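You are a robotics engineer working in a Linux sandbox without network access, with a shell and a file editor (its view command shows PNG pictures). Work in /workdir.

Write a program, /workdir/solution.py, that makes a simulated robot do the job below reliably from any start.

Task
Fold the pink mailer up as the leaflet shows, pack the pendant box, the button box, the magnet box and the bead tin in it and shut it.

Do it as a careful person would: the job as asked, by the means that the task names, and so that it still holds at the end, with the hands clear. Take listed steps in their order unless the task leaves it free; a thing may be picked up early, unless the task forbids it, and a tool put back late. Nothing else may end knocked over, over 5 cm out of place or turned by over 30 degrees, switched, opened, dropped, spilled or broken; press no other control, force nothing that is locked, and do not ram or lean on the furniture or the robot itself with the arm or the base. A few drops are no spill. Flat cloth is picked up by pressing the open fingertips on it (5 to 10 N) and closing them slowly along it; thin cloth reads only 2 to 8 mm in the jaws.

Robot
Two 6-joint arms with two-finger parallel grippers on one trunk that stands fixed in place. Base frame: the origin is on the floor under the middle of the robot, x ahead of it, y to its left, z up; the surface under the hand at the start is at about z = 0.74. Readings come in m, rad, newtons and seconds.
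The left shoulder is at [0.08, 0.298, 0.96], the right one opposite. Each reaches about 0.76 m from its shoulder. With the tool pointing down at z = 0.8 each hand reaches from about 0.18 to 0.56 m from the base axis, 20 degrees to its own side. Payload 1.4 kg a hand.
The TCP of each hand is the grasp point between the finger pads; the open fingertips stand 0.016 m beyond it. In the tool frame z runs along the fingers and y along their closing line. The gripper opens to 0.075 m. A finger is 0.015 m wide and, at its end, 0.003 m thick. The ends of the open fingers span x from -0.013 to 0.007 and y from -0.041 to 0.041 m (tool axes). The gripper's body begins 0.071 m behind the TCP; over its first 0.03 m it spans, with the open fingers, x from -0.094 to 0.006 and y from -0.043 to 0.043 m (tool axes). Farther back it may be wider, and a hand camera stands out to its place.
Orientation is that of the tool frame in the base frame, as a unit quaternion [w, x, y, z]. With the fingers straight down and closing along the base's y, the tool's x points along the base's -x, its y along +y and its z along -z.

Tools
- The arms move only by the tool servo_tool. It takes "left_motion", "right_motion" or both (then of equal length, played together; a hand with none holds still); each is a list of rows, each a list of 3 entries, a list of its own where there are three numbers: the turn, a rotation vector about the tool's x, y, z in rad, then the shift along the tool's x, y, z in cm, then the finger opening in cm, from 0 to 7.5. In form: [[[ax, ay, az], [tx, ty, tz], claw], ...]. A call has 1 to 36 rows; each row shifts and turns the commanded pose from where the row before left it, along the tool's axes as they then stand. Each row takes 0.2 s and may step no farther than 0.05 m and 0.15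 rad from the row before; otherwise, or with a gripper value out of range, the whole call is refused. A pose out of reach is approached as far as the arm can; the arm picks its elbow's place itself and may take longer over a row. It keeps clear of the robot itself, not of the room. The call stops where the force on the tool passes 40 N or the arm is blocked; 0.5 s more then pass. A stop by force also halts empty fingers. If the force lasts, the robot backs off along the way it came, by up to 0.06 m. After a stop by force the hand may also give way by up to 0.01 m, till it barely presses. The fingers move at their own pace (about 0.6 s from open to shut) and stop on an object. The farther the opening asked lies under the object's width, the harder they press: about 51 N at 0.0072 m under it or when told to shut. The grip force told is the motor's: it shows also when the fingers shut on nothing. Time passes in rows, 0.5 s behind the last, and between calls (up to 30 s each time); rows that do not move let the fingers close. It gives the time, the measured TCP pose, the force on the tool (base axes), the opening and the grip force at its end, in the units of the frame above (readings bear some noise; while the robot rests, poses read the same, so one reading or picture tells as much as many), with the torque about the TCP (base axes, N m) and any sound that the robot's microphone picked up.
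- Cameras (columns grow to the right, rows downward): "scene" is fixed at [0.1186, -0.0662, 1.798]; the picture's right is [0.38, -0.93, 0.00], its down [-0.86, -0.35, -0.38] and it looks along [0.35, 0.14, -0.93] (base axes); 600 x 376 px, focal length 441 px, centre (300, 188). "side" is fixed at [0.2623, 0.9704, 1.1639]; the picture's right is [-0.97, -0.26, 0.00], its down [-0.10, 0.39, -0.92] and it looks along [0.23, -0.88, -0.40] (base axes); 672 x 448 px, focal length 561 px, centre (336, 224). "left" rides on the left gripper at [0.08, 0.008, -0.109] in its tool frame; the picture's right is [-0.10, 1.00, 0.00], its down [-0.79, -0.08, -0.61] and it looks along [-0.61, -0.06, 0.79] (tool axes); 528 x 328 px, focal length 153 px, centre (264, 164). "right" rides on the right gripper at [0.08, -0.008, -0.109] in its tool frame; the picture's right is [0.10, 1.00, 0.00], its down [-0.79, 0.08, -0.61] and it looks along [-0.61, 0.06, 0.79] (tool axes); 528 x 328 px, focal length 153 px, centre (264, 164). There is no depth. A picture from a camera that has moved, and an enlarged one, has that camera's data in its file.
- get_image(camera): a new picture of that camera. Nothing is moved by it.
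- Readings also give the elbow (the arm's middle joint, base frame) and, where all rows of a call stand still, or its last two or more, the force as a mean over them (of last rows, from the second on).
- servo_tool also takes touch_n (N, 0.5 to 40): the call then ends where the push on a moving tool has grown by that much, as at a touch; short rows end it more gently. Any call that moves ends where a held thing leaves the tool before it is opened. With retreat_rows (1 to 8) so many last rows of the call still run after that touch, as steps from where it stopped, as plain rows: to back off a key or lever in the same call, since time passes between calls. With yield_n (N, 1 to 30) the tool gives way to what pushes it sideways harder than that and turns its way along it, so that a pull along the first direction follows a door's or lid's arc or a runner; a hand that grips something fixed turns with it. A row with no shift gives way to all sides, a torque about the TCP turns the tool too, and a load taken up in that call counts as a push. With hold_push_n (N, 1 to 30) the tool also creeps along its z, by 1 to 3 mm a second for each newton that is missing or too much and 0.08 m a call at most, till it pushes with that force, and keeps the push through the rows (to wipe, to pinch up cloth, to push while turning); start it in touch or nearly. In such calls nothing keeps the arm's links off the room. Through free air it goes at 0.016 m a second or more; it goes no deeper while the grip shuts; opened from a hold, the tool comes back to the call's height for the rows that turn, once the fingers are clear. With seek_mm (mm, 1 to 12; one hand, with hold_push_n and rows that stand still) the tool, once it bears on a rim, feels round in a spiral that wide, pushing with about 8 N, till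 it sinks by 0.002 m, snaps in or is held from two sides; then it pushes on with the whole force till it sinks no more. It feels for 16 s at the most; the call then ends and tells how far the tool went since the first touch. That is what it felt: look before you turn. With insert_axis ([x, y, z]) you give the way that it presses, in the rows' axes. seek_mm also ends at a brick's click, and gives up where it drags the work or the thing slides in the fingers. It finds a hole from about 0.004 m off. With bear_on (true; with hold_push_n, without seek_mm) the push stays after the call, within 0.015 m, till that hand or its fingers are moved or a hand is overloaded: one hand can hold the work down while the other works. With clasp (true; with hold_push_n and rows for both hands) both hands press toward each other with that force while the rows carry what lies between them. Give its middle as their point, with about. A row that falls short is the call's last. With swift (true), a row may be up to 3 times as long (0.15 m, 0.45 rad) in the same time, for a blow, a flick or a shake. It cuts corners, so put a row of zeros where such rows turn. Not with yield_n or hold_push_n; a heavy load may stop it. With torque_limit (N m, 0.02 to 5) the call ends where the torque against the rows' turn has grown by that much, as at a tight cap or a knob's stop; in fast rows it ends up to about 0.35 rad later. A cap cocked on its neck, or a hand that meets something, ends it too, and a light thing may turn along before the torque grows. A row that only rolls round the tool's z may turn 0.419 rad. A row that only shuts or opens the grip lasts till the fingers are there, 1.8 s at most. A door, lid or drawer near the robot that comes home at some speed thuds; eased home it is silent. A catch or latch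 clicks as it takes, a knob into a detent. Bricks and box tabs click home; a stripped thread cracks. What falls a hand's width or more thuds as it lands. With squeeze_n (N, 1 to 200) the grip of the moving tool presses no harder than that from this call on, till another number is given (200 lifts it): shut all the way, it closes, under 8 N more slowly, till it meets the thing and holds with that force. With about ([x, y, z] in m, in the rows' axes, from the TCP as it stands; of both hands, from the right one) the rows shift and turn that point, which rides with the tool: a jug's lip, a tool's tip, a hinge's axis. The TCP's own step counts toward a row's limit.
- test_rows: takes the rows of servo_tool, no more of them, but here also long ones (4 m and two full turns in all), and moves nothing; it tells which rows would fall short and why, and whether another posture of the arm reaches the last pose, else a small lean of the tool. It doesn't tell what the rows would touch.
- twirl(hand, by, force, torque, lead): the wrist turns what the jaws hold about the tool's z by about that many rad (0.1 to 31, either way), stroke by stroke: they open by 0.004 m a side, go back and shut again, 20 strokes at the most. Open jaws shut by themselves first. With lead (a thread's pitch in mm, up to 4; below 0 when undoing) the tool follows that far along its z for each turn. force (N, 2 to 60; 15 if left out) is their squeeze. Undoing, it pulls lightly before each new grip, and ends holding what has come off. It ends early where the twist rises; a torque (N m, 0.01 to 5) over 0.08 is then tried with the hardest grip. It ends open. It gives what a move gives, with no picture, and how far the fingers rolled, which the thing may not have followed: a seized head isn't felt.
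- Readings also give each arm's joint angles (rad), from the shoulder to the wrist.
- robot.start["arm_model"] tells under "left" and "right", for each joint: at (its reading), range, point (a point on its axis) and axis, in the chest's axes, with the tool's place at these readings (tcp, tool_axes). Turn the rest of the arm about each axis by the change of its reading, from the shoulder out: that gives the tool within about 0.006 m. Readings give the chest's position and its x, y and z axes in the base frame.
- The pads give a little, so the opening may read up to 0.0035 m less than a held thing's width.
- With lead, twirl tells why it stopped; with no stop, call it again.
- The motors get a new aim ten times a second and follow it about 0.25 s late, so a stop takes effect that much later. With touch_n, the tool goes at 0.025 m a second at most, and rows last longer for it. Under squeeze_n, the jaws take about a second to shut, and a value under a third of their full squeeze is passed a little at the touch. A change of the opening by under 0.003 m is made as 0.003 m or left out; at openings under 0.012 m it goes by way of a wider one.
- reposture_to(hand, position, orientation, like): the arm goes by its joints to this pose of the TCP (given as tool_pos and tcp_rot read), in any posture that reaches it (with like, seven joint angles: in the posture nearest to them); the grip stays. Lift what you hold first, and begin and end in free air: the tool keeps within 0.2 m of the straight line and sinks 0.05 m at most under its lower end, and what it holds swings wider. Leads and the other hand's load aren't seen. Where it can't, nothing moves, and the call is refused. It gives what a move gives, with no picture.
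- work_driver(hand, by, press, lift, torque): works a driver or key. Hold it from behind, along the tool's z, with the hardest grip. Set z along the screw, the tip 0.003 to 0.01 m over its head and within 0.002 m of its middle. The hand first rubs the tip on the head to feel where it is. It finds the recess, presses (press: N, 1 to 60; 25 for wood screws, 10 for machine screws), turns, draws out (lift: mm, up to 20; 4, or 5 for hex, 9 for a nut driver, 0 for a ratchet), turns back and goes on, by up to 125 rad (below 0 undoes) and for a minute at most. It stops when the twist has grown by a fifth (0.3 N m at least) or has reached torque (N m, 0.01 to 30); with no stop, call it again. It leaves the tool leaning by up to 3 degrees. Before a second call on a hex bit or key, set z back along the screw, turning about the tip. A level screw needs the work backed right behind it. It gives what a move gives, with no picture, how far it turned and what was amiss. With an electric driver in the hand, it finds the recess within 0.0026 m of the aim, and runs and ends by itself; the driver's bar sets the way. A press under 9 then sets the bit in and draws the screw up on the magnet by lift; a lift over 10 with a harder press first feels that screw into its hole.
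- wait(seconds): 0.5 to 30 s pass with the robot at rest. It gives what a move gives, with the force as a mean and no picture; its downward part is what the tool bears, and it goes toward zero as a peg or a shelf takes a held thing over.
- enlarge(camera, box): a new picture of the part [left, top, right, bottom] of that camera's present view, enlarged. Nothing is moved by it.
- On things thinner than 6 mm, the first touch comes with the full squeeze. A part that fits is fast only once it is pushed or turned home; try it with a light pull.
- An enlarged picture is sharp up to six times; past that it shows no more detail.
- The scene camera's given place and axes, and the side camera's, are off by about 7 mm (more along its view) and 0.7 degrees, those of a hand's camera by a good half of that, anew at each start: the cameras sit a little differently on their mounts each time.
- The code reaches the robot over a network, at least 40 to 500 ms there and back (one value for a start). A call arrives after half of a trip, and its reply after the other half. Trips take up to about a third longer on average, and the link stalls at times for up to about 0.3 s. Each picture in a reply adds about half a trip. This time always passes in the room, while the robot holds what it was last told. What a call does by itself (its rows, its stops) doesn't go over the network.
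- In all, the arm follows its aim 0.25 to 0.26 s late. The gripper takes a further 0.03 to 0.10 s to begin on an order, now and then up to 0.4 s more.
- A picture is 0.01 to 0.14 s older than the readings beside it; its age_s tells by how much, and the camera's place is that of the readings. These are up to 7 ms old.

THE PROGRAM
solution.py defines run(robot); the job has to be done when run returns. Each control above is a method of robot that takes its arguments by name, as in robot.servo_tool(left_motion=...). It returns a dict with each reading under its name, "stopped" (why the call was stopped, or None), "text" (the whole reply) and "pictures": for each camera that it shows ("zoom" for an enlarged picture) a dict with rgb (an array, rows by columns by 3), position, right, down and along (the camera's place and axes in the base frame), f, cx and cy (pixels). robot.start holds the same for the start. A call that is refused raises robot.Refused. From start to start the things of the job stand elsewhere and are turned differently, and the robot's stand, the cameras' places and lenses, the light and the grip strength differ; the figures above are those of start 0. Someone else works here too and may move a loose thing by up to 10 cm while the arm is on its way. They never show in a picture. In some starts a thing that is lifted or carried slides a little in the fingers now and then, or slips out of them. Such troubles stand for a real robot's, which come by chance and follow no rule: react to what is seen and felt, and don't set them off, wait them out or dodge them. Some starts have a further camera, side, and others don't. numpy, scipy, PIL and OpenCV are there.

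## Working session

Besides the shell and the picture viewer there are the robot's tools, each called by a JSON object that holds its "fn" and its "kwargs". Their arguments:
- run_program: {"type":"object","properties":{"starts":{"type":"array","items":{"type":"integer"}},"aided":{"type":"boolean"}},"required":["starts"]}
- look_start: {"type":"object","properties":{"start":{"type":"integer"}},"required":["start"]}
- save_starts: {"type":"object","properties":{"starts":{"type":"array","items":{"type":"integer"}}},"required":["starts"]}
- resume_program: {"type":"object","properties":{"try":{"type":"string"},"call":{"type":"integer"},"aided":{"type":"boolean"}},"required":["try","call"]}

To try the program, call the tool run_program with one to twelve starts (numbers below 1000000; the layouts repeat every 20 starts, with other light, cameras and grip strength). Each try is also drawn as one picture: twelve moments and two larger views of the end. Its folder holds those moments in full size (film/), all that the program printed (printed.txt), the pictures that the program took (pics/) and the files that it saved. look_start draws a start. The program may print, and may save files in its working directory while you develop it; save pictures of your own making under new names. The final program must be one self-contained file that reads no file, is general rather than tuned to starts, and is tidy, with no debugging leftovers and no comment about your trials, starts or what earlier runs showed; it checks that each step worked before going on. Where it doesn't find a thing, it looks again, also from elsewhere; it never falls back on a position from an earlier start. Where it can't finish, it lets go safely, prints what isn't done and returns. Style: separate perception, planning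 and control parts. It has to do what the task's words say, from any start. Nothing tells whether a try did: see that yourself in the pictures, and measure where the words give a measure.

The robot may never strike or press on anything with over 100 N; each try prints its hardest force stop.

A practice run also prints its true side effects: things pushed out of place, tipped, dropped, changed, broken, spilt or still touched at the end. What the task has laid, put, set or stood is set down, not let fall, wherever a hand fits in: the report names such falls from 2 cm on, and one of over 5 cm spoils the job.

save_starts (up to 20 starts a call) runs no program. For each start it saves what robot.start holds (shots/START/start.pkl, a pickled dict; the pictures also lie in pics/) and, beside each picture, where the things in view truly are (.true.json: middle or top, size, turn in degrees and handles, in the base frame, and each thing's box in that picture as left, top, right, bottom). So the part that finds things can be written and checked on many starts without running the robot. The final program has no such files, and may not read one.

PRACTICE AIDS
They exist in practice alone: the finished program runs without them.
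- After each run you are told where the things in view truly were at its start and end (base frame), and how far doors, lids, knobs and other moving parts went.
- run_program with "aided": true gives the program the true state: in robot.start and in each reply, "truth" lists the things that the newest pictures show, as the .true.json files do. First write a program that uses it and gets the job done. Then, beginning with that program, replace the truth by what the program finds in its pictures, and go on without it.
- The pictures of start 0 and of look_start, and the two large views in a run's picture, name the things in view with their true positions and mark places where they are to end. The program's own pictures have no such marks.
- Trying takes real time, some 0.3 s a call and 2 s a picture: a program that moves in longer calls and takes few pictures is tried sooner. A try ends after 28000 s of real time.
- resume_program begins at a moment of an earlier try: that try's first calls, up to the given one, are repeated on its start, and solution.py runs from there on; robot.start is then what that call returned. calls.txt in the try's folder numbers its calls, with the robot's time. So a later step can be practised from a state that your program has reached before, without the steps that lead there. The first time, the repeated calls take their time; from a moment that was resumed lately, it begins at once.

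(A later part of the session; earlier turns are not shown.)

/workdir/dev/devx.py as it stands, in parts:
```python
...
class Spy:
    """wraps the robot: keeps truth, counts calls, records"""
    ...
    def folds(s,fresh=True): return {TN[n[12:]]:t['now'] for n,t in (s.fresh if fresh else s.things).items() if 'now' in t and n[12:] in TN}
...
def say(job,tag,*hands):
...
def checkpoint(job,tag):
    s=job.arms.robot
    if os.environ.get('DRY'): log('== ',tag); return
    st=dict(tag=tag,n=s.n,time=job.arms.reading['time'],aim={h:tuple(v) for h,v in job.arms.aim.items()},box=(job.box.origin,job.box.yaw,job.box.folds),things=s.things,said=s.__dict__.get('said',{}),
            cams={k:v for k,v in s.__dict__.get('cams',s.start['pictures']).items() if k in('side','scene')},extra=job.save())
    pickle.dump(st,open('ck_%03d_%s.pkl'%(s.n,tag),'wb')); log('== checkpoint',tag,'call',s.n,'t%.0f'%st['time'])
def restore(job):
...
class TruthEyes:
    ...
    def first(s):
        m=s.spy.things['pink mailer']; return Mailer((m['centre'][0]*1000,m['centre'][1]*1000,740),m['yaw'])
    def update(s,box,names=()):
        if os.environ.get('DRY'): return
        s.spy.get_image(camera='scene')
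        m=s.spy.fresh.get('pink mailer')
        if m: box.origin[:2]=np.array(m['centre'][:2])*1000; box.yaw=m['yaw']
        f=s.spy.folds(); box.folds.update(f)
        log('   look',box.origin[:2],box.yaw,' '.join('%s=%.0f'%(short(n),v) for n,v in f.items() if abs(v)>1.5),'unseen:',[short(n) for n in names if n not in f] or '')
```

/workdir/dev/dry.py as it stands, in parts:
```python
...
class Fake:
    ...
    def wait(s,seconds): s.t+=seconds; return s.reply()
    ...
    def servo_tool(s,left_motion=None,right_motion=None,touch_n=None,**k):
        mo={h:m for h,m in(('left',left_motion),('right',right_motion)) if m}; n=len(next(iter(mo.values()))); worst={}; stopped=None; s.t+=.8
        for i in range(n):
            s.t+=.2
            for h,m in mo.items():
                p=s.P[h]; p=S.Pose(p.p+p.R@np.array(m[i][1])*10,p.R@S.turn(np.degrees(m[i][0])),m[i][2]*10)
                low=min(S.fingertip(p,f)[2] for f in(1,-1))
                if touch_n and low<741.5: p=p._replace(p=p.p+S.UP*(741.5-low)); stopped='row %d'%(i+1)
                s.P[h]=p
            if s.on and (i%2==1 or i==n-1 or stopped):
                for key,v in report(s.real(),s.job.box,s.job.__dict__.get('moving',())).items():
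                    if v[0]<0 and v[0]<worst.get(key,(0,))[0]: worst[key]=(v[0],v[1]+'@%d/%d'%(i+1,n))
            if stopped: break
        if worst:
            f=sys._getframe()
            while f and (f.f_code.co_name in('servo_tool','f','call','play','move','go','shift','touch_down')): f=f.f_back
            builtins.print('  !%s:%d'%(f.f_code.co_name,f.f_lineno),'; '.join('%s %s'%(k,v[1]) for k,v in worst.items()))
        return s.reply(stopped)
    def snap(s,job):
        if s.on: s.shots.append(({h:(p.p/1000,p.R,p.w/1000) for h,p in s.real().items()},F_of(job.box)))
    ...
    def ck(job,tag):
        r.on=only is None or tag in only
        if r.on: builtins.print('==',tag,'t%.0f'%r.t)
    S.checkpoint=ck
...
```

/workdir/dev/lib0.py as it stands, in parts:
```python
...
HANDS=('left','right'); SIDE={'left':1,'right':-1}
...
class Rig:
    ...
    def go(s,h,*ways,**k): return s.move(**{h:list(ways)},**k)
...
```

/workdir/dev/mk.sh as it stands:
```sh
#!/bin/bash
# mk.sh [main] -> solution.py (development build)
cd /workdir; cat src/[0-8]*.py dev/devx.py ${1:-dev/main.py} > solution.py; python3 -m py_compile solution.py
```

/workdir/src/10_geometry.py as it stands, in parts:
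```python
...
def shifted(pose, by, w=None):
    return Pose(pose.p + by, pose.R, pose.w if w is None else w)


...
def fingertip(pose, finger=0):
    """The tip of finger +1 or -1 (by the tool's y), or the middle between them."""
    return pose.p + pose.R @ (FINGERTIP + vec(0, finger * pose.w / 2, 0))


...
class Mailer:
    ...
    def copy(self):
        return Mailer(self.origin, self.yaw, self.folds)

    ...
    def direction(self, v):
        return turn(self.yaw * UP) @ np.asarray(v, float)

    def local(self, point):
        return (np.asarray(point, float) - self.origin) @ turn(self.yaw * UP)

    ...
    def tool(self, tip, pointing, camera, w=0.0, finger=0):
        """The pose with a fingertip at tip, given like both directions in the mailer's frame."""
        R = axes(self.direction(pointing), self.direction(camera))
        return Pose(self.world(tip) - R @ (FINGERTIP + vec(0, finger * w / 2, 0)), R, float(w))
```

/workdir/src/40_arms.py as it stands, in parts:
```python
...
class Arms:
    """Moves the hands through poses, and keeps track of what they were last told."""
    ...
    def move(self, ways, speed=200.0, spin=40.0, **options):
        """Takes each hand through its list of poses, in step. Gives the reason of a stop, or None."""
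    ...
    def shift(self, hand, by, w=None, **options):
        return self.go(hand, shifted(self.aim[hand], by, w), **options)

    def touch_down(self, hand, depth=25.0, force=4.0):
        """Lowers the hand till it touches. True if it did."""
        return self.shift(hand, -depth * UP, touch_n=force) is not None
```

```bash
cd /workdir; cat > src/60_fold.py <<'E'

class Job:
    def __init__(self, robot):
        self.arms = Arms(robot)
        self.eyes = TruthEyes(self.arms)
        self.box = self.eyes.first()

    def save(self): return {}
    def load(self, d): pass

    # ---- common moves

    def rest_pose(self, hand, out=270, up=170):
        s = SIDE[hand]
        return self.box.tool((s * out, -30, up), (-s * 0.2, 0.2, -1), (s * 0.5, -1, 0))

    def rest(self, *hands):
        self.arms.move({hand: [self.rest_pose(hand)] for hand in hands or HANDS})

    def look(self, *names):
        self.eyes.update(self.box, names)

    def reach(self, hand, pose, rounds=2, limit=14.0):
        """Makes up for the arm's give, so that the fingertip gets to the pose against a light load."""
        for _ in range(rounds):
            extra = self.arms.lag(hand)
            extra *= min(1.0, limit / max(np.linalg.norm(extra), 1e-6))
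            self.arms.go(hand, shifted(pose, extra), speed=60)

    def pin_pose(self, hand, x, y, lean=16, forward=0, camera=None):
        s = SIDE[hand]
        return self.box.tool((x, y, BOARD), (-s * tan(lean), tan(forward), -1), camera or (s, 0, 0))

    def pin(self, hand, pose, depth=12.0, above=110):
        """Presses the card to the table with shut fingers."""
        if above:
            self.arms.go(hand, shifted(pose, above * UP), shifted(pose, 15 * UP))
        self.arms.go(hand, shifted(pose, -(depth - 3) * UP), speed=60)
        self.arms.shift(hand, -np.clip(depth + self.arms.lag(hand)[2], -6, 10) * UP, speed=60)
        say(self, "pin", hand)

    def unpin(self, hand, height=120):
        now = self.arms.pose(hand)
        lifted = self.arms.aim[hand]._replace(p=now.p + 8 * UP)
        self.arms.go(hand, lifted, shifted(lifted, height * UP))

    def slide(self, origin, yaw, spots):
        """Drags the mailer to a new place with a fingertip of each hand."""
        poses = {hand: self.pin_pose(hand, *spots[hand]) for hand in HANDS}
        self.arms.move({hand: [shifted(pose, 100 * UP), shifted(pose, 12 * UP)] for hand, pose in poses.items()})
        self.arms.move({hand: [shifted(pose, -5 * UP)] for hand, pose in poses.items()}, speed=60)
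        say(self, "slide down", *HANDS)
        start = self.box.copy()
        steps = 1 + int(abs(yaw - start.yaw) / 8)
        ways = {hand: [] for hand in HANDS}
        for share in np.linspace(0, 1, steps + 1)[1:]:
            self.box.origin = start.origin + share * (origin - start.origin)
            self.box.yaw = start.yaw + share * (yaw - start.yaw)
            for hand in HANDS:
                ways[hand].append(shifted(self.pin_pose(hand, *spots[hand]), -5 * UP))
        self.arms.move(ways, speed=100, spin=20)
        say(self, "slid", *HANDS)
        self.arms.move({hand: [shifted(way[-1], self.arms.lag(hand) * (1, 1, 0))] for hand, way in ways.items()}, speed=60)
        say(self, "slid", *HANDS)
        lifted = {hand: self.arms.aim[hand]._replace(p=self.arms.pose(hand).p + 6 * UP) for hand in HANDS}
        self.arms.move({hand: [pose, shifted(pose, 100 * UP)] for hand, pose in lifted.items()})

    def crease(self, hand, pin, fold, inward, radius, goal, camera, push, tilt, w):
        """Lifts a panel that lies flat, by the friction of one finger's pad against its edge."""
        arms, box = self.arms, self.box
        finger = -np.sign(np.cross(-UP, camera) @ inward)

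        def pose(out, up, lean=tilt):
            return box.tool(fold - out * inward + up * UP, tan(lean) * inward - UP, camera, w, finger)

        arms.go(hand, pose(radius + 12, 100), pose(radius + 12, 10))
        arms.touch_down(hand)
        table = box.local(fingertip(arms.pose(hand), finger))[2]
        say(self, "touch", (hand, finger))
        self.pin(OTHER[hand], pin)
        arms.go(hand, pose(radius + 10, table - 0.7), pose(radius - 3, table - 1), pose(radius - push, table - 1 - push / 10), speed=40)
        say(self, "edge", (hand, finger))
        way = []
        for a in [2, 4, 7] + list(np.linspace(12, goal, 7)):
            out = radius * cos(a) - push * np.interp(a, (0, 30, 60, 90), (1, 0.85, 0.6, 0.4))
            up = radius * sin(a) + np.interp(a, (0, 30, 60, 90), (1, 0, -4, -8))
            way.append(pose(out, table + up, tilt + a / 10))
            if len(way) in (3, 5, 8): arms.go(hand, *way[{3: 0, 5: 3, 8: 5}[len(way)]:], speed=80); say(self, "lift %.0f" % a, (hand, finger))
        arms.go(hand, *way[8:], speed=80)
        arms.wait(2)
        say(self, "creased", (hand, finger))
        snap(self)
        arms.go(hand, pose(radius * cos(goal) + 30, radius * sin(goal), tilt), pose(radius * cos(goal) + 45, 120, tilt))

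    # ---- front and back wall

    def crease_front(self):
        self.crease("left", self.pin_pose("right", 5, 20, 22), vec(-24, -FRONT, 0), vec(0, 1, 0), WALL, 62, vec(-1, 0, 0), 20, 14, 55)
        self.unpin("right")
        self.rest("right")
        self.box.folds["front"] = 30
        self.look("front")

    def raise_back(self):
        arms, box = self.arms, self.box
        front = box.folds["front"]

        def on_front(a, off):
            return box.tool((-20, -FRONT - 60 * cos(a) + off * sin(a), BOARD / 2 + 60 * sin(a) + off * cos(a)), (0.25, 0, -1), (-1, 0, 0))

        def on_tuck(a, off=0.0, x=42, r=195):
            off += max(4, 19 * cos(a) + 6 * sin(a))
            return box.tool((x, FRONT + r * cos(a) + off * sin(a), r * sin(a) - off * cos(a)), (-1, 0.15, -0.58), (0, -1, 0))

        self.moving = ("FW", "BW", "L", "TF", "LLW", "RLW", "LBE", "RBE")
        tilt = front - 8
        under = vec(0, -FRONT + 296 * cos(tilt), max(15, 296 * sin(tilt) - 45))
        beside = box.tool(under + (130, 0, 0), (-1, 0.15, -0.58), (0, -1, 0))
        arms.move({"left": [on_front(front, 60), on_front(front, 12)], "right": [shifted(beside, 100 * UP)]})
        arms.go("left", on_front(front, 0), on_front(front / 2, 0), on_front(0, -2), speed=60)
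        say(self, "seesaw", "left")
        arms.go("right", beside, shifted(beside, box.direction((-88, 0, 0))))
        snap(self, (0, 80, 50), 550)
        arms.go("left", on_front(front / 2, 2), on_front(front, 10), on_front(front, 60), speed=100)
        say(self, "rests", "right")
        self.pin("left", self.pin_pose("left", -25, -5, 14, 22), above=80)
        arms.go("right", *[on_tuck(a) for a in np.arange(35, 106, 10)], speed=120)
        arms.wait(2)
        say(self, "back 105", "right", "left")
        snap(self, (0, 40, 100), 550)
        arms.go("right", on_tuck(85), on_tuck(65), on_tuck(45, 5))
        say(self, "back off", "right")
        self.unpin("left", 100)
        self.pin("left", self.pin_pose("left", -200, 25, 8, 14, (0, -1, 0)), 14)
        for a in (100, 125, 140, 155):
            arms.go("right", *[on_tuck(b) for b in (np.arange(60, 101, 10) if a == 100 else (a - 8, a))], speed=120)
            say(self, "back %d" % a, "right")
        arms.wait(3)
        say(self, "dwelt", "right")
        snap(self, (0, 0, 50), 550)
        arms.go("right", *[on_tuck(a) for a in (140, 120, 100, 85, 75)], on_tuck(75, x=180))
        say(self, "back off", "right")
        self.unpin("left")
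        self.box.folds["back"] = 90
        self.moving = ()
        self.rest()
        self.look("back", "lid")

    def raise_front(self):
        arms, box = self.arms, self.box
        self.moving = ("FW",)

        def on_front(a, off=0.0):
            if a < 60:
                y, z = -FRONT - WALL * cos(a) + 7.5, WALL * sin(a) - 19
            else:
                y, z = -FRONT - 56 * cos(a) - 4.5 * sin(a), BOARD / 2 + 56 * sin(a) - 4.5 * cos(a)
            return box.tool((50, y - off, max(z, 6)), (0.4, tan(36), -1), (-1, 0, 0))

        start = box.folds["front"]
        self.pin("right", self.pin_pose("right", 150, -42, 10, 14, (0, -1, 0)), 14)
        arms.go("left", shifted(on_front(start, 22), 100 * UP), on_front(start, 22))
        arms.go("left", *[on_front(a) for a in np.linspace(start, 70, 5)], speed=80)
        say(self, "front 70", "left")
        arms.go("left", *[on_front(a) for a in np.linspace(70, 110, 4)[1:]], speed=80)
        say(self, "front 110", "left")
        arms.go("left", *[on_front(a) for a in np.linspace(110, 150, 4)[1:]], speed=80)
        say(self, "front 150", "left")
        self.reach("left", on_front(150))
        arms.wait(2)
        say(self, "dwelt", "left")
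        snap(self)
        arms.go("left", *[on_front(a) for a in (130, 110, 90, 75)], shifted(on_front(75, 10), 80 * UP))
        self.box.folds["front"] = 90
        self.moving = ()
        self.unpin("right")
        self.rest()
        self.look("front", "back")

    # ---- ears

    def fold_back_ear(self, hand, goal=148):
        arms, box, s = self.arms, self.box, SIDE[hand]
        self.moving = (hand[0].upper() + "BE",)

        def on_ear(a, off=5.0):
            swing = np.interp(a, (0, 60, 150), (0, 5, 38))
            tip = vec(s * (EAR_FOLD + 36 * cos(a) + off * sin(a)), FRONT - 36 * sin(a) + off * cos(a), 20)
            return box.tool(tip, (-s * cos(swing), sin(swing), -0.85), (-s * sin(swing), -cos(swing), 0))

        behind = on_ear(0, 25)
        outside = shifted(behind, box.direction((s * 60, 0, 15)))
        arms.go(hand, shifted(outside, 90 * UP), outside, behind)
        arms.go(hand, *[on_ear(a) for a in (0, 20, 40)], speed=60)
        say(self, "back ear 40", hand)
        arms.go(hand, *[on_ear(a) for a in (60, 80, 100)], speed=60)
        say(self, "back ear 100", hand)
        arms.go(hand, *[on_ear(a) for a in np.linspace(100, goal, 4)[1:]], speed=60)
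        say(self, "back ear", hand)
        self.reach(hand, on_ear(goal))
        arms.wait(2)
        say(self, "dwelt", hand)
        snap(self, (0, 0, 40), 350, "scene")
        arms.go(hand, on_ear(120), on_ear(90), on_ear(80, 25), speed=100)
        box.folds[hand + " back ear"] = 90
        self.moving = ()
        arms.shift(hand, box.direction((s * 40, -10, 90)))

    def fold_front_ear(self, hand, goal=148):
        arms, box, s = self.arms, self.box, SIDE[hand]
        self.moving = (hand[0].upper() + "FE", "FW")
        pointing, camera = vec(-s * tan(38), 0, -1), vec(s, 0, 0)
        finger = np.sign(np.cross(pointing, camera)[1])

        def on_ear(a, off=None):
            off = np.interp(a, (0, 90, 150), (9, 7, 3)) if off is None else off
            tip = vec(s * (EAR_FOLD + 34 * cos(a) + off * sin(a)), -FRONT + 34 * sin(a) - off * cos(a), 25)
            w = np.interp(a, (110, goal), (52, tip[1] + FRONT + BOARD / 2))
            return box.tool(tip, pointing, camera, w, finger)

        arms.go(hand, shifted(on_ear(0, 28), 90 * UP), on_ear(0, 28))
        arms.go(hand, *[on_ear(a) for a in (0, 20, 40)], speed=60)
        say(self, "front ear 40", (hand, finger))
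        arms.go(hand, *[on_ear(a) for a in (60, 80, 100)], speed=60)
        say(self, "front ear 100", (hand, finger))
        arms.go(hand, *[on_ear(a) for a in np.linspace(100, goal, 6)[1:]], speed=60)
        say(self, "front ear", (hand, finger))
        arms.wait(3)
        say(self, "dwelt", (hand, finger))
        snap(self, (0, 0, 40), 350, "scene")
        arms.go(hand, on_ear(125), on_ear(105), on_ear(90, 12), on_ear(85, 30), speed=100)
        box.folds[hand + " front ear"] = 90
        self.moving = ()
        arms.shift(hand, box.direction((s * 30, 0, 100)))

    def fold_ears(self, hand):
        holder = OTHER[hand]
        self.pin(holder, self.pin_pose(holder, SIDE[holder] * 15, -10, 20), above=130)
        self.fold_back_ear(hand)
        self.fold_front_ear(hand)
        self.unpin(holder, 130)
        self.rest()
        self.look()

    # ---- side walls

    def roll_side(self, hand):
        arms, box, s = self.arms, self.box, SIDE[hand]
        holder = OTHER[hand]
        k = hand[0].upper()
        self.moving = (k + "OW", k + "WT", k + "IW")
        pin = self.pin_pose(holder, -s * 115, -22, 20) if hand == "left" else self.pin_pose(holder, -s * 42, -12, 18)
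        self.crease(hand, pin, vec(s * 164, -25, 0), vec(-s, 0, 0), 77.5, 95, vec(0, -1, 0), 15, 12, 50)
        box.folds.update({hand + " top": 20, hand + " inner": 22})
        self.look()
        rest = box.folds[hand + " top"] + box.folds[hand + " inner"]
        finger = -np.sign(np.cross(-UP, (0, -1, 0))[0] * s)

        def on_inner(outer, inner, lean, w, off=0.0):
            along = outer + inner
            out = SIDE_FOLD + 77.1 * cos(outer) + 6.8 * cos(outer + inner / 2)
            up = BOARD / 2 + 77.1 * sin(outer) + 6.8 * sin(outer + inner / 2)
            if along < 60:
                out, up = out + 74.4 * cos(along) - 7.5, up + 74.4 * sin(along) - 19
            else:
                gap = np.interp(inner, (120, 170), (4, 1.5))
                out, up = out + 55 * cos(along) + gap * sin(along), up + 55 * sin(along) - gap * cos(along)
            if w is None:
                w = (SIDE_FOLD + BOARD / 2 - out) / cos(lean)
            forward = np.interp(outer, (0, 70), (10, 26))
            return box.tool((s * (out + off), -6, up), (-s * tan(lean), tan(forward), -1), (0, -1, 0), w, finger)

        start = on_inner(0, rest, 38, 0, 22)
        arms.go(hand, shifted(start, 80 * UP), start)
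        arms.go(hand, on_inner(0, rest, 38, 0), on_inner(2, rest + 10, 38, 0), on_inner(8, 60, 38, 0), on_inner(22, 65, 36, 0), on_inner(40, 68, 34, 0), speed=80)
        say(self, "roll 40", (hand, finger))
        arms.go(hand, on_inner(55, 72, 30, 0), on_inner(70, 75, 27, 0), speed=80)
        say(self, "roll 70", (hand, finger))
        arms.go(hand, *[on_inner(70, 75, 27, w) for w in (15, 30, 45, 60, 75)], on_inner(80, 78, 26, 75), on_inner(88, 82, 25, 75), speed=80)
        say(self, "roll 88", (hand, finger))
        snap(self, (0, 0, 50), 400, "scene")
        arms.go(hand, on_inner(90, 100, 24, 72), on_inner(90, 112, 22, None), on_inner(90, 125, 20, None), speed=60)
        say(self, "roll 125", (hand, finger))
        arms.go(hand, on_inner(90, 138, 16, None), on_inner(90, 150, 12, None), speed=60)
        say(self, "roll 150", (hand, finger))
        arms.go(hand, on_inner(90, 160, 8, None), on_inner(90, 170, 4, None), on_inner(90, 180, 0, None), speed=60)
        say(self, "roll 180", (hand, finger))
        arms.shift(hand, 0 * UP, w=5)
        say(self, "squeezed", (hand, finger))
        snap(self, (0, 0, 50), 400, "scene")
        arms.shift(hand, 0 * UP, w=30)
        box.folds.update({hand + " outer": 90, hand + " top": 90, hand + " inner": 90})
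        arms.shift(hand, box.direction((0, -30, 90)))
        say(self, "let go", hand)
        self.moving = ()
        self.rest(hand)
        self.unpin(holder, 130)
        self.rest(holder)
        self.look()

E
cat > dev/main.py <<'E'
def run(robot):
    job=Job(Spy(robot)) if robot.start['time']<1 else None
    if job is None:
        spy=Spy(robot); spy.things.setdefault('pink mailer',dict(centre=[0,0,0],yaw=0)); job=Job(spy)
    at=restore(job)
    flat={'left':(-120,0),'right':(120,0)}
    def place():
        job.rest(); job.look()
        job.slide(vec(np.clip(job.box.origin[0],340,480),0,740),-90,flat); job.rest(); job.look()
    def mid(x,spots=flat):
        def f(): job.slide(vec(x,0,740),-90,spots); job.rest(); job.look()
        return f
    steps=[('place',place),('crease',job.crease_front),('mid1',mid(340)),('back',job.raise_back),('mid2',mid(380,{'left':(-150,-20),'right':(150,-20)})),('front',job.raise_front),
           ('earsL',lambda:job.fold_ears('left')),('earsR',lambda:job.fold_ears('right')),('sideL',lambda:job.roll_side('left')),('sideR',lambda:job.roll_side('right'))]
    names=[n for n,f in steps]; stop=open('/workdir/dev/stop').read().strip() if not os.environ.get('DRY') else ''
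    for n,f in steps[names.index(at) if at else 0:]:
        checkpoint(job,n)
        if n==stop: return
        f()
    checkpoint(job,'end')
E
echo front > dev/stop; bash dev/mk.sh; time python3 dev/dry.py .384 .004 -94
```

```text
== place t0
== crease t12
  !crease:375 gap 14 f+ tool@3/3
  !crease:376 gap 0 f+ tool@2/2
  !crease:380 gap 9 j4 fore@3/3
== mid1 t36
== back t47
  !raise_back:414 gap 6 j4 f+@16/16
  !raise_back:423 r stand -5@3/3
== mid2 t93
== front t103
  !raise_front:449 l stand 1@13/13
  !raise_front:454 gap 6 f- tool@3/3
  !reach:315 gap 6 f- tool@1/1
  !reach:315 gap 6 f- tool@1/1
== earsL t127
  !pin:324 r TF -19 j4@11/11
  !pin:325 r FW 0 tool@2/2; r L -3 j4@2/2; r TF -19 j4@2/2
  !pin:326 r FW 0 tool@1/1; r L -3 j4@1/1; r TF -19 j4@1/1
  !fold_back_ear:480 r FW 0 tool@2/12; r L -3 j4@2/12; r TF -19 j4@2/12
  !fold_back_ear:481 r FW 0 tool@2/6; r L -3 j4@2/6; r TF -19 j4@2/6
  !fold_back_ear:483 r FW 0 tool@2/6; r L -3 j4@2/6; r TF -19 j4@2/6; l LLW 1 tool@6/6
  !fold_back_ear:485 l LLW -7 tool@3/3; r FW 0 tool@2/3; r L -3 j4@2/3; r TF -19 j4@2/3
  !reach:315 l LLW -7 tool@1/1; r FW 0 tool@1/1; r L -3 j4@1/1; r TF -19 j4@1/1
  !reach:315 l LLW -7 tool@1/1; r FW 0 tool@1/1; r L -3 j4@1/1; r TF -19 j4@1/1
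  !fold_back_ear:491 l LLW -3 tool@2/6; r FW 0 tool@2/6; r L -3 j4@2/6; r TF -19 j4@2/6
  !fold_back_ear:494 r FW 0 tool@2/3; r L -3 j4@2/3; r TF -19 j4@2/3
  !fold_front_ear:508 r L -3 j4@2/16; r TF -19 j4@2/16
  !fold_front_ear:509 r L -3 j4@2/6; r TF -19 j4@2/6
  !fold_front_ear:511 r L -3 j4@2/6; r TF -19 j4@2/6
  !fold_front_ear:513 r L -3 j4@2/5; r TF -19 j4@2/5; gap -6 f+ tool@5/5
  !fold_front_ear:518 r L -3 j4@2/5; r TF -19 j4@2/5
  !fold_front_ear:521 r FW 0 tool@2/3; r L -3 j4@2/3; r TF -19 j4@2/3
  !unpin:332 r TF -18 j4@2/5
  !rest:305 r TF 4 tool@2/9
== earsR t168
  !pin:324 l TF -19 j4@11/11
  !pin:325 l FW 0 tool@2/2; l L -3 j4@2/2; l TF -19 j4@2/2
  !pin:326 l FW 0 tool@1/1; l L -3 j4@1/1; l TF -19 j4@1/1
  !fold_back_ear:480 l FW 0 tool@2/12; l L -3 j4@2/12; l TF -19 j4@2/12
  !fold_back_ear:481 l FW 0 tool@2/6; l L -3 j4@2/6; l TF -19 j4@2/6
  !fold_back_ear:483 l FW 0 tool@2/6; l L -3 j4@2/6; l TF -19 j4@2/6; r RLW 1 tool@6/6
  !fold_back_ear:485 l FW 0 tool@2/3; l L -3 j4@2/3; l TF -19 j4@2/3; r RLW -7 tool@3/3
  !reach:315 l FW 0 tool@1/1; l L -3 j4@1/1; l TF -19 j4@1/1; r RLW -7 tool@1/1
  !reach:315 l FW 0 tool@1/1; l L -3 j4@1/1; l TF -19 j4@1/1; r RLW -7 tool@1/1
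  !fold_back_ear:491 l FW 0 tool@2/6; l L -3 j4@2/6; l TF -19 j4@2/6; r RLW -3 tool@2/6
  !fold_back_ear:494 l FW 0 tool@2/3; l L -3 j4@2/3; l TF -19 j4@2/3
  !fold_front_ear:508 l L -3 j4@2/16; l TF -19 j4@2/16
  !fold_front_ear:509 l L -3 j4@2/6; l TF -19 j4@2/6
  !fold_front_ear:511 l L -3 j4@2/6; l TF -19 j4@2/6
  !fold_front_ear:513 l L -3 j4@2/5; l TF -19 j4@2/5; gap -6 tool f-@5/5
  !fold_front_ear:518 l L -3 j4@2/5; l TF -19 j4@2/5
  !fold_front_ear:521 l FW 0 tool@2/3; l L -3 j4@2/3; l TF -19 j4@2/3
  !unpin:332 l TF -19 j4@2/5
  !rest:305 l TF 4 tool@2/9
== sideL t210
  !pin:324 r TF 1 j4@11/11
  !pin:325 r L 1 j4@2/2; r TF 1 j4@2/2; r RFE -3 f+@2/2; r RLW 4 j4@2/2
  !pin:326 r L 1 j4@1/1; r TF 1 j4@1/1; r RFE -3 f+@1/1; r RLW 4 j4@1/1
  !crease:368 r L 1 j4@2/5; r TF 1 j4@2/5; r RFE -3 f+@2/5; r RLW 4 j4@2/5
  !crease:375 r L 1 j4@2/3; r TF 1 j4@2/3; r RFE -3 f+@2/3; r RLW 4 j4@2/3
  !crease:375 r L 1 j4@2/3; r TF 1 j4@2/3; r RFE -3 f+@2/3; r RLW 4 j4@2/3
  !crease:375 r L 1 j4@2/6; r TF 1 j4@2/6; r RFE -3 f+@2/6; r RLW 4 j4@2/6; l LLW 4 f-@6/6
  !crease:376 l LLW -2 f-@4/4; r L 1 j4@2/4; r TF 1 j4@2/4; r RFE -3 f+@2/4; r RLW 4 j4@2/4
  !crease:380 l LLW 4 f-@2/4; r L 1 j4@2/4; r TF 1 j4@2/4; r RFE -3 f+@2/4; r RLW 4 j4@2/4
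  !roll_side:561 r L 1 j4@2/6; r TF 1 j4@2/6; r RFE -3 f+@2/6; r RLW 4 j4@2/6
  !roll_side:562 r L 1 j4@2/12; r TF 1 j4@2/12; r RFE -3 f+@2/12; r RLW 4 j4@2/12
  !roll_side:564 r L 1 j4@2/6; r TF 1 j4@2/6; r RFE -3 f+@2/6; r RLW 4 j4@2/6
  !roll_side:566 r L 1 j4@2/9; r TF 1 j4@2/9; r RFE -3 f+@2/9; r RLW 4 j4@2/9; l TF 0 f-@9/9
  !roll_side:569 l L 0 f-@2/4; l TF 0 f-@2/4; l LLW 0 f+@2/4; r L 1 j4@2/4; r TF 1 j4@2/4; r RFE -3 f+@2/4; r RLW 4 j4@2/4; l LFE 2 f+@4/4
  !roll_side:571 l L 3 f-@2/2; l LFE 3 f+@2/2; l LLW 3 f+@2/2; r L 1 j4@2/2; r TF 1 j4@2/2; r RFE -3 f+@2/2; r RLW 4 j4@2/2
  !roll_side:573 l L 4 f-@2/3; l LFE 3 f+@2/3; l LBE 3 f+@3/3; l LLW 3 f+@2/3; r L 1 j4@2/3; r TF 1 j4@2/3; r RFE -3 f+@2/3; r RLW 4 j4@2/3
  !roll_side:575 l L 4 f-@1/1; l LFE 1 f-@1/1; l LBE 1 f-@1/1; l LLW 4 f-@1/1; r L 1 j4@1/1; r TF 1 j4@1/1; r RFE -3 f+@1/1; r RLW 4 j4@1/1
  !roll_side:578 l L 4 f-@1/1; l LLW 4 f+@1/1; r L 1 j4@1/1; r TF 1 j4@1/1; r RFE -3 f+@1/1; r RLW 4 j4@1/1
  !roll_side:580 r L 1 j4@2/3; r TF 1 j4@2/3; r RFE -3 f+@2/3; r RLW 4 j4@2/3
  !rest:305 r L 1 j4@2/6; r TF 1 j4@2/6; r RFE -3 f+@2/6; r RLW 4 j4@2/6
  !unpin:332 r TF 1 j4@2/5
== sideR t254
  !pin:324 l TF -19 j4@10/11
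  !pin:325 l FW 1 tool@2/2; l L -5 j4@2/2; l TF -19 j4@2/2; l LIW 2 f+@2/2
  !pin:326 l FW 1 tool@1/1; l L -5 j4@1/1; l TF -19 j4@1/1; l LIW 2 f+@1/1
  !crease:368 l FW 1 tool@2/5; l L -5 j4@2/5; l TF -19 j4@2/5; l LIW 2 f+@2/5
  !crease:375 l FW 1 tool@2/3; l L -5 j4@2/3; l TF -19 j4@2/3; l LIW 2 f+@2/3
  !crease:375 l FW 1 tool@2/3; l L -5 j4@2/3; l TF -19 j4@2/3; l LIW 2 f+@2/3
  !crease:375 l FW 1 tool@2/6; l L -5 j4@2/6; l TF -19 j4@2/6; l LIW 2 f+@2/6; r RLW 4 f+@6/6
  !crease:376 l FW 1 tool@2/4; l L -5 j4@2/4; l TF -19 j4@2/4; l LIW 2 f+@2/4; r RLW -2 f+@4/4
  !crease:380 l FW 1 tool@2/4; l L -5 j4@2/4; l TF -19 j4@2/4; l LIW 2 f+@2/4; r RLW 4 f+@2/4
  !roll_side:561 l FW 1 tool@2/6; l L -5 j4@2/6; l TF -19 j4@2/6; l LIW 2 f+@2/6
  !roll_side:562 l FW 1 tool@2/12; l L -5 j4@2/12; l TF -19 j4@2/12; l LIW 2 f+@2/12
  !roll_side:564 l FW 1 tool@2/6; l L -5 j4@2/6; l TF -19 j4@2/6; l LIW 2 f+@2/6
  !roll_side:566 l FW 1 tool@2/9; l L -5 j4@2/9; l TF -19 j4@2/9; l LIW 2 f+@2/9; r TF 0 f+@9/9; gap 1 f+ f+@9/9
  !roll_side:569 l FW 1 tool@2/4; l L -5 j4@2/4; l TF -19 j4@2/4; l LIW 2 f+@2/4; r L 0 f+@2/4; r TF 0 f+@2/4; r RLW 0 f-@2/4; gap 1 f- f+@2/4; r RFE 2 f-@4/4
  !roll_side:571 l FW 1 tool@2/2; l L -5 j4@2/2; l TF -19 j4@2/2; l LIW 2 f+@2/2; r L 3 f+@2/2; r RFE 2 f-@2/2; r RLW 3 f-@2/2; gap 13 f- f+@2/2
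  !roll_side:573 l FW 1 tool@2/3; l L -5 j4@2/3; l TF -19 j4@2/3; l LIW 2 f+@2/3; r L 4 f+@2/3; r RFE 3 f+@3/3; r RLW 3 f-@2/3; gap 5 j4 j4@3/3; r RBE 3 f+@3/3
  !roll_side:575 l FW 1 tool@1/1; l L -5 j4@1/1; l TF -19 j4@1/1; l LIW 2 f+@1/1; r L 4 f+@1/1; r RFE 1 f-@1/1; r RBE 1 f-@1/1; r RLW 4 f+@1/1; gap 5 j4 j4@1/1
  !roll_side:578 l FW 1 tool@1/1; l L -5 j4@1/1; l TF -19 j4@1/1; l LIW 2 f+@1/1; r L 4 f+@1/1; r RLW 4 f-@1/1; gap 5 j4 j4@1/1
  !roll_side:580 l FW 1 tool@2/3; l L -5 j4@2/3; l TF -19 j4@2/3; l LIW 2 f+@2/3
  !rest:305 l FW 1 tool@2/6; l L -5 j4@2/6; l TF -19 j4@2/6; l LIW 2 f+@2/6
  !unpin:332 l TF -19 j4@2/5
== end t298
time 298
real	0m7.409s
user	0m7.120s
sys	0m0.244s
```

```bash
cd /workdir; python3 - <<'E'
import re
s=open('dev/dry.py').read()
s=s.replace("        if worst:\n","        seen=s.__dict__.setdefault('seen',{}); worst={k:v for k,v in worst.items() if v[0]<seen.get(k,3)-3}; seen.update({k:v[0] for k,v in worst.items()})\n        if worst:\n")
s=s.replace("        r.on=only is None or tag in only\n","        r.on=only is None or tag in only; r.seen={}\n")
open('dev/dry.py','w').write(s)
s=open('src/60_fold.py').read()
s=s.replace("way.append(pose(out, table + up, tilt + a / 10))","way.append(pose(out, table + up, tilt + min(a / 4, 16)))")
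s=s.replace("arms.go(hand, pose(radius * cos(goal) + 30, radius * sin(goal), tilt), pose(radius * cos(goal) + 45, 120, tilt))",
"back = pose(radius * cos(goal - 25) + 12, radius * sin(goal) - 5, tilt + 12)\n        arms.go(hand, back, shifted(back, box.direction((SIDE[hand] * 30, 0, 50))))")
s=s.replace('self.pin_pose("right", 5, 20, 22), vec(-24, -FRONT, 0), vec(0, 1, 0), WALL, 62, vec(-1, 0, 0), 20, 14, 55)','self.pin_pose("right", 5, 24, 22), vec(-28, -FRONT, 0), vec(0, 1, 0), WALL, 62, vec(-1, 0, 0), 20, 14, 48)')
s=s.replace('"right": [shifted(beside, 100 * UP)]','"right": [shifted(beside, box.direction((60, 0, 60)))]')
open('src/60_fold.py','w').write(s)
E
bash dev/mk.sh; python3 dev/dry.py .384 .004 -94 crease,back,mid1,mid2 sd;  python3 dev/dry.py .48 .004 -94 crease;  python3 dev/dry.py .34 .004 -94 crease
```

```text
== crease t12
  !crease:376 gap 15 f+ tool@2/2
== mid1 t36
== back t47
  !raise_back:407 r ik 5 J4@8/10
  !raise_back:415 gap 6 j4 f+@16/16
  !raise_back:424 r stand -5@3/3
== mid2 t93
time 297
== crease t12
  !pin:324 r ik 4 J4@8/11
  !crease:375 gap 12 j4 fore@3/3
  !crease:376 gap 5 j4 fore@2/2
time 297
== crease t12
  !crease:376 gap 15 f+ tool@2/2
time 296
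```

View /workdir/pics/m.png

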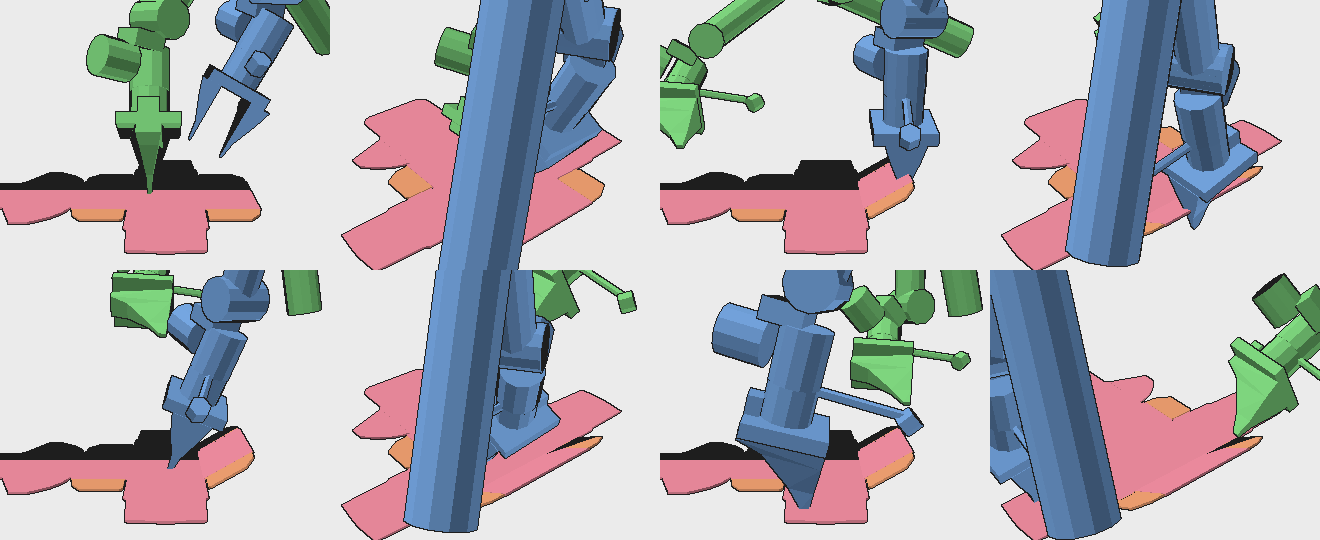

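```bash
cd /workdir; python3 - <<'E'
s=open('src/60_fold.py').read()
s=s.replace("np.arange(35, 106, 10)","np.arange(35, 86, 10)").replace('arms.go("right", on_tuck(85), on_tuck(65), on_tuck(45, 5))','arms.go("right", on_tuck(65), on_tuck(40))')
s=s.replace("np.arange(60, 101, 10)","np.arange(50, 101, 10)")
s=s.replace("def on_tuck(a, off=0.0, x=42, r=195):\n","def on_tuck(a, off=0.0, x=42):\n            r = np.interp(a, (115, 140), (195, 130))\n")
open('src/60_fold.py','w').write(s)
E
sed -i 's/mid(340)/mid(350)/' dev/main.py; echo earsL > dev/stop; bash dev/mk.sh; python3 dev/dry.py .384 .004 -94 back,front
```

```text
== back t47
  !raise_back:408 r ik 0 J4@8/10
== front t102
  !raise_front:451 l stand 1@13/13
  !raise_front:456 gap 6 f- tool@3/3
time 295
```

{"fn": "run_program", "kwargs": {"starts": [16,8], "aided": true}}

```text
start 16: the program ran to its end; ended at 138 s after 80 calls; force stops 1, the hardest at 44 N; side effects: none; picture: runs/024_start16/film.png
truly, at the start (base frame, m): pink mailer middle [0.384, 0.004, 0.741], turned -94.0 degrees; pendant box middle [0.564, 0.199, 0.748], turned 64.0 degrees; pink mailer inside top [0.388, 0.003, 0.743], turned -94.0 degrees; button box middle [0.535, 0.317, 0.748], turned 130.0 degrees; magnet box middle [0.49, -0.245, 0.748], turned 169.0 degrees; bead tin middle [0.35, -0.351, 0.748], turned 58.0 degrees; pink mailer left inner wall middle [0.396, 0.208, 0.741], turned to 0.0 degrees (shut 90.0, open 0.0); pink mailer left wall top middle [0.394, 0.167, 0.741], turned to 0.0 degrees (shut 90.0, open 0.0); pink mailer right inner wall middle [0.371, -0.201, 0.741], turned to 0.0 degrees (shut 90.0, open 0.0); pink mailer left front ear middle [0.302, 0.112, 0.741], turned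 to -0.0 degrees (shut 90.0, open 0.0); pink mailer left outer wall middle [0.391, 0.125, 0.741], turned to -0.0 degrees (shut 90.0, open 0.0); pink mailer right wall top middle [0.374, -0.16, 0.741], turned to 0.0 degrees (shut 90.0, open 0.0)
truly, at the end (base frame, m): pink mailer middle [0.369, 0.0, 0.742], turned -91.0 degrees; pendant box middle [0.564, 0.199, 0.748], turned 64.0 degrees; pink mailer inside top [0.373, 0.0, 0.743], turned -91.0 degrees; button box middle [0.535, 0.317, 0.748], turned 130.0 degrees; magnet box middle [0.49, -0.245, 0.748], turned 169.0 degrees; bead tin middle [0.35, -0.351, 0.748], turned 58.0 degrees; pink mailer left inner wall middle [0.372, 0.204, 0.742], turned to -0.1 degrees (shut 90.0, open 0.0); pink mailer right inner wall middle [0.366, -0.205, 0.742], turned to -0.0 degrees (shut 90.0, open 0.0); pink mailer left wall top middle [0.372, 0.164, 0.742], turned to 0.4 degrees (shut 90.0, open 0.0); pink mailer right wall top middle [0.367, -0.164, 0.742], turned to 1.1 degrees (shut 90.0, open 0.0); pink mailer left outer wall middle [0.371, 0.122, 0.742], turned to -0.0 degrees (shut 90.0, open 0.0); pink mailer right outer wall middle [0.367, -0.122, 0.742], turned to -0.0 degrees (shut 90.0, open 0.0); pink mailer left front ear middle [0.282, 0.104, 0.742], turned to 0.1 degrees (shut 90.0, open 0.0); pink mailer right front ear middle [0.279, -0.102, 0.742], turned to 0.0 degrees (shut 90.0, open 0.0); pink mailer left back ear middle [0.459, 0.101, 0.742], turned to 0.0 degrees (shut 90.0, open 0.0); pink mailer right back ear middle [0.456, -0.104, 0.742], turned to 0.0 degrees (shut 90.0, open 0.0)
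truly, parts that move: pink mailer left inner wall turns from 90 (shut) to 0 (open) degrees: 0 at the start, -0.1 to 0 on the way, -0.1 at the end; pink mailer left wall top turns from 90 (shut) to 0 (open) degrees: 0 at the start, 0 to 0.5 on the way, 0.4 at the end; pink mailer right inner wall turns from 90 (shut) to 0 (open) degrees: 0 at the start, 0 to 0 on the way, -0 at the end; pink mailer left front ear turns from 90 (shut) to 0 (open) degrees: -0 at the start, -0 to 0.1 on the way, 0.1 at the end; pink mailer left outer wall turns from 90 (shut) to 0 (open) degrees: -0 at the start, -0 to 0.1 on the way, -0 at the end; pink mailer right wall top turns from 90 (shut) to 0 (open) degrees: 0 at the start, 0 to 2.1 on the way, 1.1 at the end; pink mailer right outer wall turns from 90 (shut) to 0 (open) degrees: -0 at the start, -0.2 to 0.3 on the way, -0 at the end; pink mailer right front ear turns from 90 (shut) to 0 (open) degrees: -0 at the start, -0 to -0 on the way, 0 at the end

start 8: the program ran to its end; ended at 137 s after 80 calls; force stops 1, the hardest at 47 N; side effects: none; picture: runs/024_start8/film.png
truly, at the start (base frame, m): pink mailer middle [0.408, 0.005, 0.741], turned -100.0 degrees; pendant box middle [0.561, 0.236, 0.748], turned 86.0 degrees; pink mailer inside top [0.412, 0.004, 0.743], turned -100.0 degrees; button box middle [0.403, 0.33, 0.748], turned 65.0 degrees; magnet box middle [0.493, -0.251, 0.748], turned 35.0 degrees; bead tin middle [0.327, -0.318, 0.748], turned 131.0 degrees; pink mailer right front ear middle [0.303, -0.081, 0.741], turned to -0.0 degrees (shut 90.0, open 0.0); pink mailer right wall top middle [0.38, -0.156, 0.741], turned to 0.0 degrees (shut 90.0, open 0.0); pink mailer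 right inner wall middle [0.373, -0.197, 0.741], turned to 0.0 degrees (shut 90.0, open 0.0); pink mailer right outer wall middle [0.387, -0.115, 0.741], turned to -0.0 degrees (shut 90.0, open 0.0); pink mailer front wall middle [0.319, 0.021, 0.741], turned to -0.0 degrees (shut 90.0, open 0.0); pink mailer right back ear middle [0.477, -0.111, 0.741], turned to 0.0 degrees (shut 90.0, open 0.0); pink mailer back wall middle [0.497, -0.01, 0.741], turned to -0.0 degrees (shut 90.0, open 0.0); pink mailer right lid wing middle [0.565, -0.124, 0.741], turned to 0.0 degrees (shut 90.0, open 0.0); pink mailer left inner wall middle [0.443, 0.207, 0.741], turned to 0.0 degrees (shut 90.0, open 0.0); pink mailer left front ear middle [0.338, 0.122, 0.741], turned to -0.0 degrees (shut 90.0, open 0.0)
truly, at the end (base frame, m): pink mailer middle [0.364, -0.002, 0.742], turned -90.0 degrees; pendant box middle [0.561, 0.236, 0.748], turned 86.0 degrees; pink mailer inside top [0.368, -0.002, 0.743], turned -90.0 degrees; button box middle [0.403, 0.33, 0.748], turned 65.0 degrees; magnet box middle [0.493, -0.251, 0.748], turned 35.0 degrees; bead tin middle [0.327, -0.318, 0.748], turned 131.0 degrees; pink mailer left inner wall middle [0.363, 0.203, 0.742], turned to -0.1 degrees (shut 90.0, open 0.0); pink mailer right inner wall middle [0.364, -0.207, 0.742], turned to -0.0 degrees (shut 90.0, open 0.0); pink mailer left wall top middle [0.363, 0.162, 0.742], turned to 0.2 degrees (shut 90.0, open 0.0); pink mailer right wall top middle [0.364, -0.166, 0.742], turned to 1.1 degrees (shut 90.0, open 0.0); pink mailer left outer wall middle [0.363, 0.12, 0.742], turned to -0.0 degrees (shut 90.0, open 0.0); pink mailer right outer wall middle [0.364, -0.124, 0.742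], turned to -0.0 degrees (shut 90.0, open 0.0); pink mailer right front ear middle [0.275, -0.105, 0.742], turned to 0.1 degrees (shut 90.0, open 0.0); pink mailer left front ear middle [0.275, 0.1, 0.742], turned to 0.0 degrees (shut 90.0, open 0.0); pink mailer left back ear middle [0.452, 0.101, 0.742], turned to 0.0 degrees (shut 90.0, open 0.0); pink mailer right back ear middle [0.452, -0.105, 0.742], turned to 0.1 degrees (shut 90.0, open 0.0)
truly, parts that move: pink mailer right front ear turns from 90 (shut) to 0 (open) degrees: -0 at the start, -0 to 0.1 on the way, 0.1 at the end; pink mailer right wall top turns from 90 (shut) to 0 (open) degrees: 0 at the start, 0 to 2 on the way, 1.1 at the end; pink mailer right inner wall turns from 90 (shut) to 0 (open) degrees: 0 at the start, 0 to 0 on the way, -0 at the end; pink mailer right outer wall turns from 90 (shut) to 0 (open) degrees: -0 at the start, -0.2 to 0.1 on the way, -0 at the end; pink mailer front wall turns from 90 (shut) to 0 (open) degrees: -0 at the start, -0 to 5.6 on the way, 0.1 at the end; pink mailer right back ear turns from 90 (shut) to 0 (open) degrees: 0 at the start, 0 to 0.1 on the way, 0.1 at the end; pink mailer back wall turns from 90 (shut) to 0 (open) degrees: -0 at the start, -0.2 to -0 on the way, -0.1 at the end; pink mailer right lid wing turns from 90 (shut) to 0 (open) degrees: 0 at the start, 0 to 0.1 on the way, 0.1 at the end
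```

```bash
cd /workdir; cut -c1-230 runs/024_start16/log.txt | head -48; grep -A12 "checkpoint crease" runs/024_start8/log.txt | cut -c1-200
```

```text
== checkpoint place call 0 t0
   look [384.   4.] -94.0  unseen: 
4 t7 slide down |l [-120    0    3] lag[ 0  0 -5] F[-2 -4 14] |r [121   0   2] lag[-1  0 -4] F[ 1 -3 16] | 
5 t8 slid |l [-122    8    4] lag[ 2 -8 -6] F[-2  2 13] |r [118  -8   3] lag[ 2  8 -5] F[ 0 -4 12] |box [-4  0] -4 t0 | 
6 t9 slid |l [-121    7    4] lag[  3 -15  -6] F[-2  3 11] |r [119  -8   3] lag[ 3 16 -5] F[-1 -4 15] |box [-4  0] -4 t0 | 
   look [384.   4.] -94.0  unseen: 
== checkpoint crease call 9 t13
11 t18 touch |l [ -28 -141    2] lag[0 0 0] F[0 0 1] w48 | 
14 t24 pin |r [ 4 24  2] lag[  1   0 -11] F[ 5 -5 22] | 
15 t26 edge |l [ -31 -138    0] lag[ 3 28  2] F[ 2 -9 14] w49 | 
16 t27 lift 7 |l [ -34 -128    8] lag[ 6 18  6] F[ 1 -4 -1] w48 |box [-1  2] -1 t0 | FW=4
17 t29 lift 20 |l [ -28 -108   28] lag[0 2 1] F[2 1 0] w48 |box [-1  2] -1 t0 | FW=-0
18 t30 lift 45 |l [-27 -94  53] lag[-1  2  2] F[ 1  2 -1] w48 |box [-1  2] -1 t0 | 
20 t34 creased |l [-28 -77  64] lag[0 1 2] F[ 1  0 -1] w48 |box [-1  2] -1 t0 | 
   look [386.   5.] -95.0  unseen: 
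== checkpoint mid1 call 25 t40
27 t45 slide down |l [-121   -1    3] lag[ 1  1 -5] F[-3 -3 16] |r [118   0   3] lag[ 2  0 -5] F[ 1 -1 14] | 
28 t46 slid |l [-119   31    4] lag[ -1 -31  -6] F[-2  6  8] |r [114  19   3] lag[  6 -19  -5] F[0 3 7] |box [-4 32] -4 t0 | 
29 t48 slid |l [-116    4    4] lag[ -5 -36  -6] F[0 4 9] |r [117   3   3] lag[  9 -23  -5] F[0 3 6] |box [-1 14] -2 t0 | 
   look [361.   0.] -92.0  unseen: 
== checkpoint back call 32 t52
   [33] right hand out of reach, approached as far as the arm can: row 9 (row 9: the arm can't take that pose from this posture; short by 0.016 m and 0.052 rad)
34 t57 seesaw |l [ -21 -112   47] lag[  1   1 -47] F[ 0 -1  0] | 
37 t61 rests |r [ 41 243  20] lag[ 1 -1 -5] F[ 0 -3  0] | 
40 t65 pin |l [-25  -4  46] lag[  0  -1 -46] F[ 0  0 -1] | 
42 t72 back 105 |r [ 42  75 194] lag[ 0  1 -1] F[0 1 1] |l [-24  -4  47] lag[ -1  -1 -47] F[0 1 0] | 
44 t74 back off |r [ 43 212 112] lag[-1  1 -1] F[ 0 -5  0] | 
48 t82 pin |l [-200   24   45] lag[  0   1 -47] F[-1  2 -1] | 
49 t86 back 100 |r [ 43  21 194] lag[-1  0 -1] F[-1  2  0] | 
50 t87 back 125 |r [ 41 -43 143] lag[ 1  0 -2] F[1 0 0] | 
51 t89 back 140 |r [ 41 -46  89] lag[ 1  1 -2] F[0 0 0] | 
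52 t90 back 155 |r [ 41 -65  61] lag[ 1  0 -2] F[0 0 1] | 
53 t94 dwelt |r [ 41 -65  61] lag[ 1  0 -2] F[0 0 1] | 
55 t98 back off |r [180 110 185] lag[0 2 1] F[-1 -2 -1] | 
   look [361.   0.] -92.0  unseen: ['BW', 'LID']
== checkpoint mid2 call 58 t102
60 t107 slide down |l [-150  -20   47] lag[  0   0 -49] F[0 0 0] |r [149 -21   3] lag[ 1  1 -5] F[ 0 -2 15] | 
61 t108 slid |l [-148  -20   47] lag[ -2   0 -49] F[-1 -2  0] |r [150 -43   3] lag[ 0 23 -5] F[ 0 -6 17] |box [  0 -19] -2 t0 | 
62 t109 slid |l [-151  -20   46] lag[ -1   0 -48] F[-1  0  0] |r [151 -34   3] lag[-1 36 -5] F[ 0 -6 13] |box [  0 -12] -1 t0 | 
   look [369.  -1.] -91.0  unseen: 
== checkpoint front call 65 t114
   [67] stopped in row 3 (right hand): the force on the tool passed its limit at 44 N (the readings are from after the stop); the commanded pose is now the measured one
68 t120 pin |r [147 -44   1] lag[-1  2 -6] F[ 6 -4 31] | RT=2
   [69] left hand out of reach, approached as far as the arm can: row 13 (row 13: the arm would meet the robot's body; short by 0.028 m and 0.0 rad)
   [70] left hand out of reach, approached as far as the arm can: row 1 (row 1: the arm would meet the robot's body; short by 0.014 m and 0.0 rad)
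70 t124 front 70 |l [  52 -145   81] lag[0 0 0] F[-1  0  1] | 
   [71] left hand out of reach, approached as far as the arm can: row 1 (row 1: the arm would meet the robot's body; short by 0.014 m and 0.0 rad)
71 t125 front 110 |l [  52 -144   80] lag[0 0 0] F[0 0 0] | 
== checkpoint crease call 9 t14
11 t19 touch |l [ -27 -142    3] lag[-1  1  0] F[0 0 3] w47 | 
14 t24 pin |r [ 4 25  2] lag[  1  -1 -11] F[ 3 -3 20] | 
15 t26 edge |l [ -29 -136    2] lag[ 2 27  1] F[ 0 -8  8] w48 | 
16 t28 lift 7 |l [ -31 -124   11] lag[ 4 14  4] F[ 0 -4 -3] w48 |box [0 2] +0 t0 | FW=6
17 t29 lift 20 |l [ -28 -107   31] lag[0 1 0] F[ 2  1 -1] w47 |box [0 2] +0 t0 | FW=-0
18 t30 lift 45 |l [-28 -92  56] lag[0 0 0] F[ 0  0 -1] w47 |box [0 2] +0 t0 | 
20 t34 creased |l [-28 -77  67] lag[0 1 0] F[ 0  0 -1] w47 |box [0 2] +0 t0 | 
   look [410.   1.] -95.0  unseen: 
== checkpoint mid1 call 25 t41
27 t45 slide down |l [-120   -1    3] lag[ 0  1 -5] F[ 0 -1  9] |r [118   1   2] lag[ 2 -1 -4] F[ 0 -1  7] | 
28 t47 slid |l [-116   22    4] lag[ -4 -22  -6] F[0 4 6] |r [115  16   2] lag[  5 -16  -4] F[-1  2  3] |box [ 0 30] -3 t0 | 
29 t48 slid |l [-116    1    4] lag[ -8 -23  -6] F[1 5 6] |r [118   1   2] lag[  7 -17  -4] F[0 3 3] |box [ 1 14] -2 t0 | 
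```

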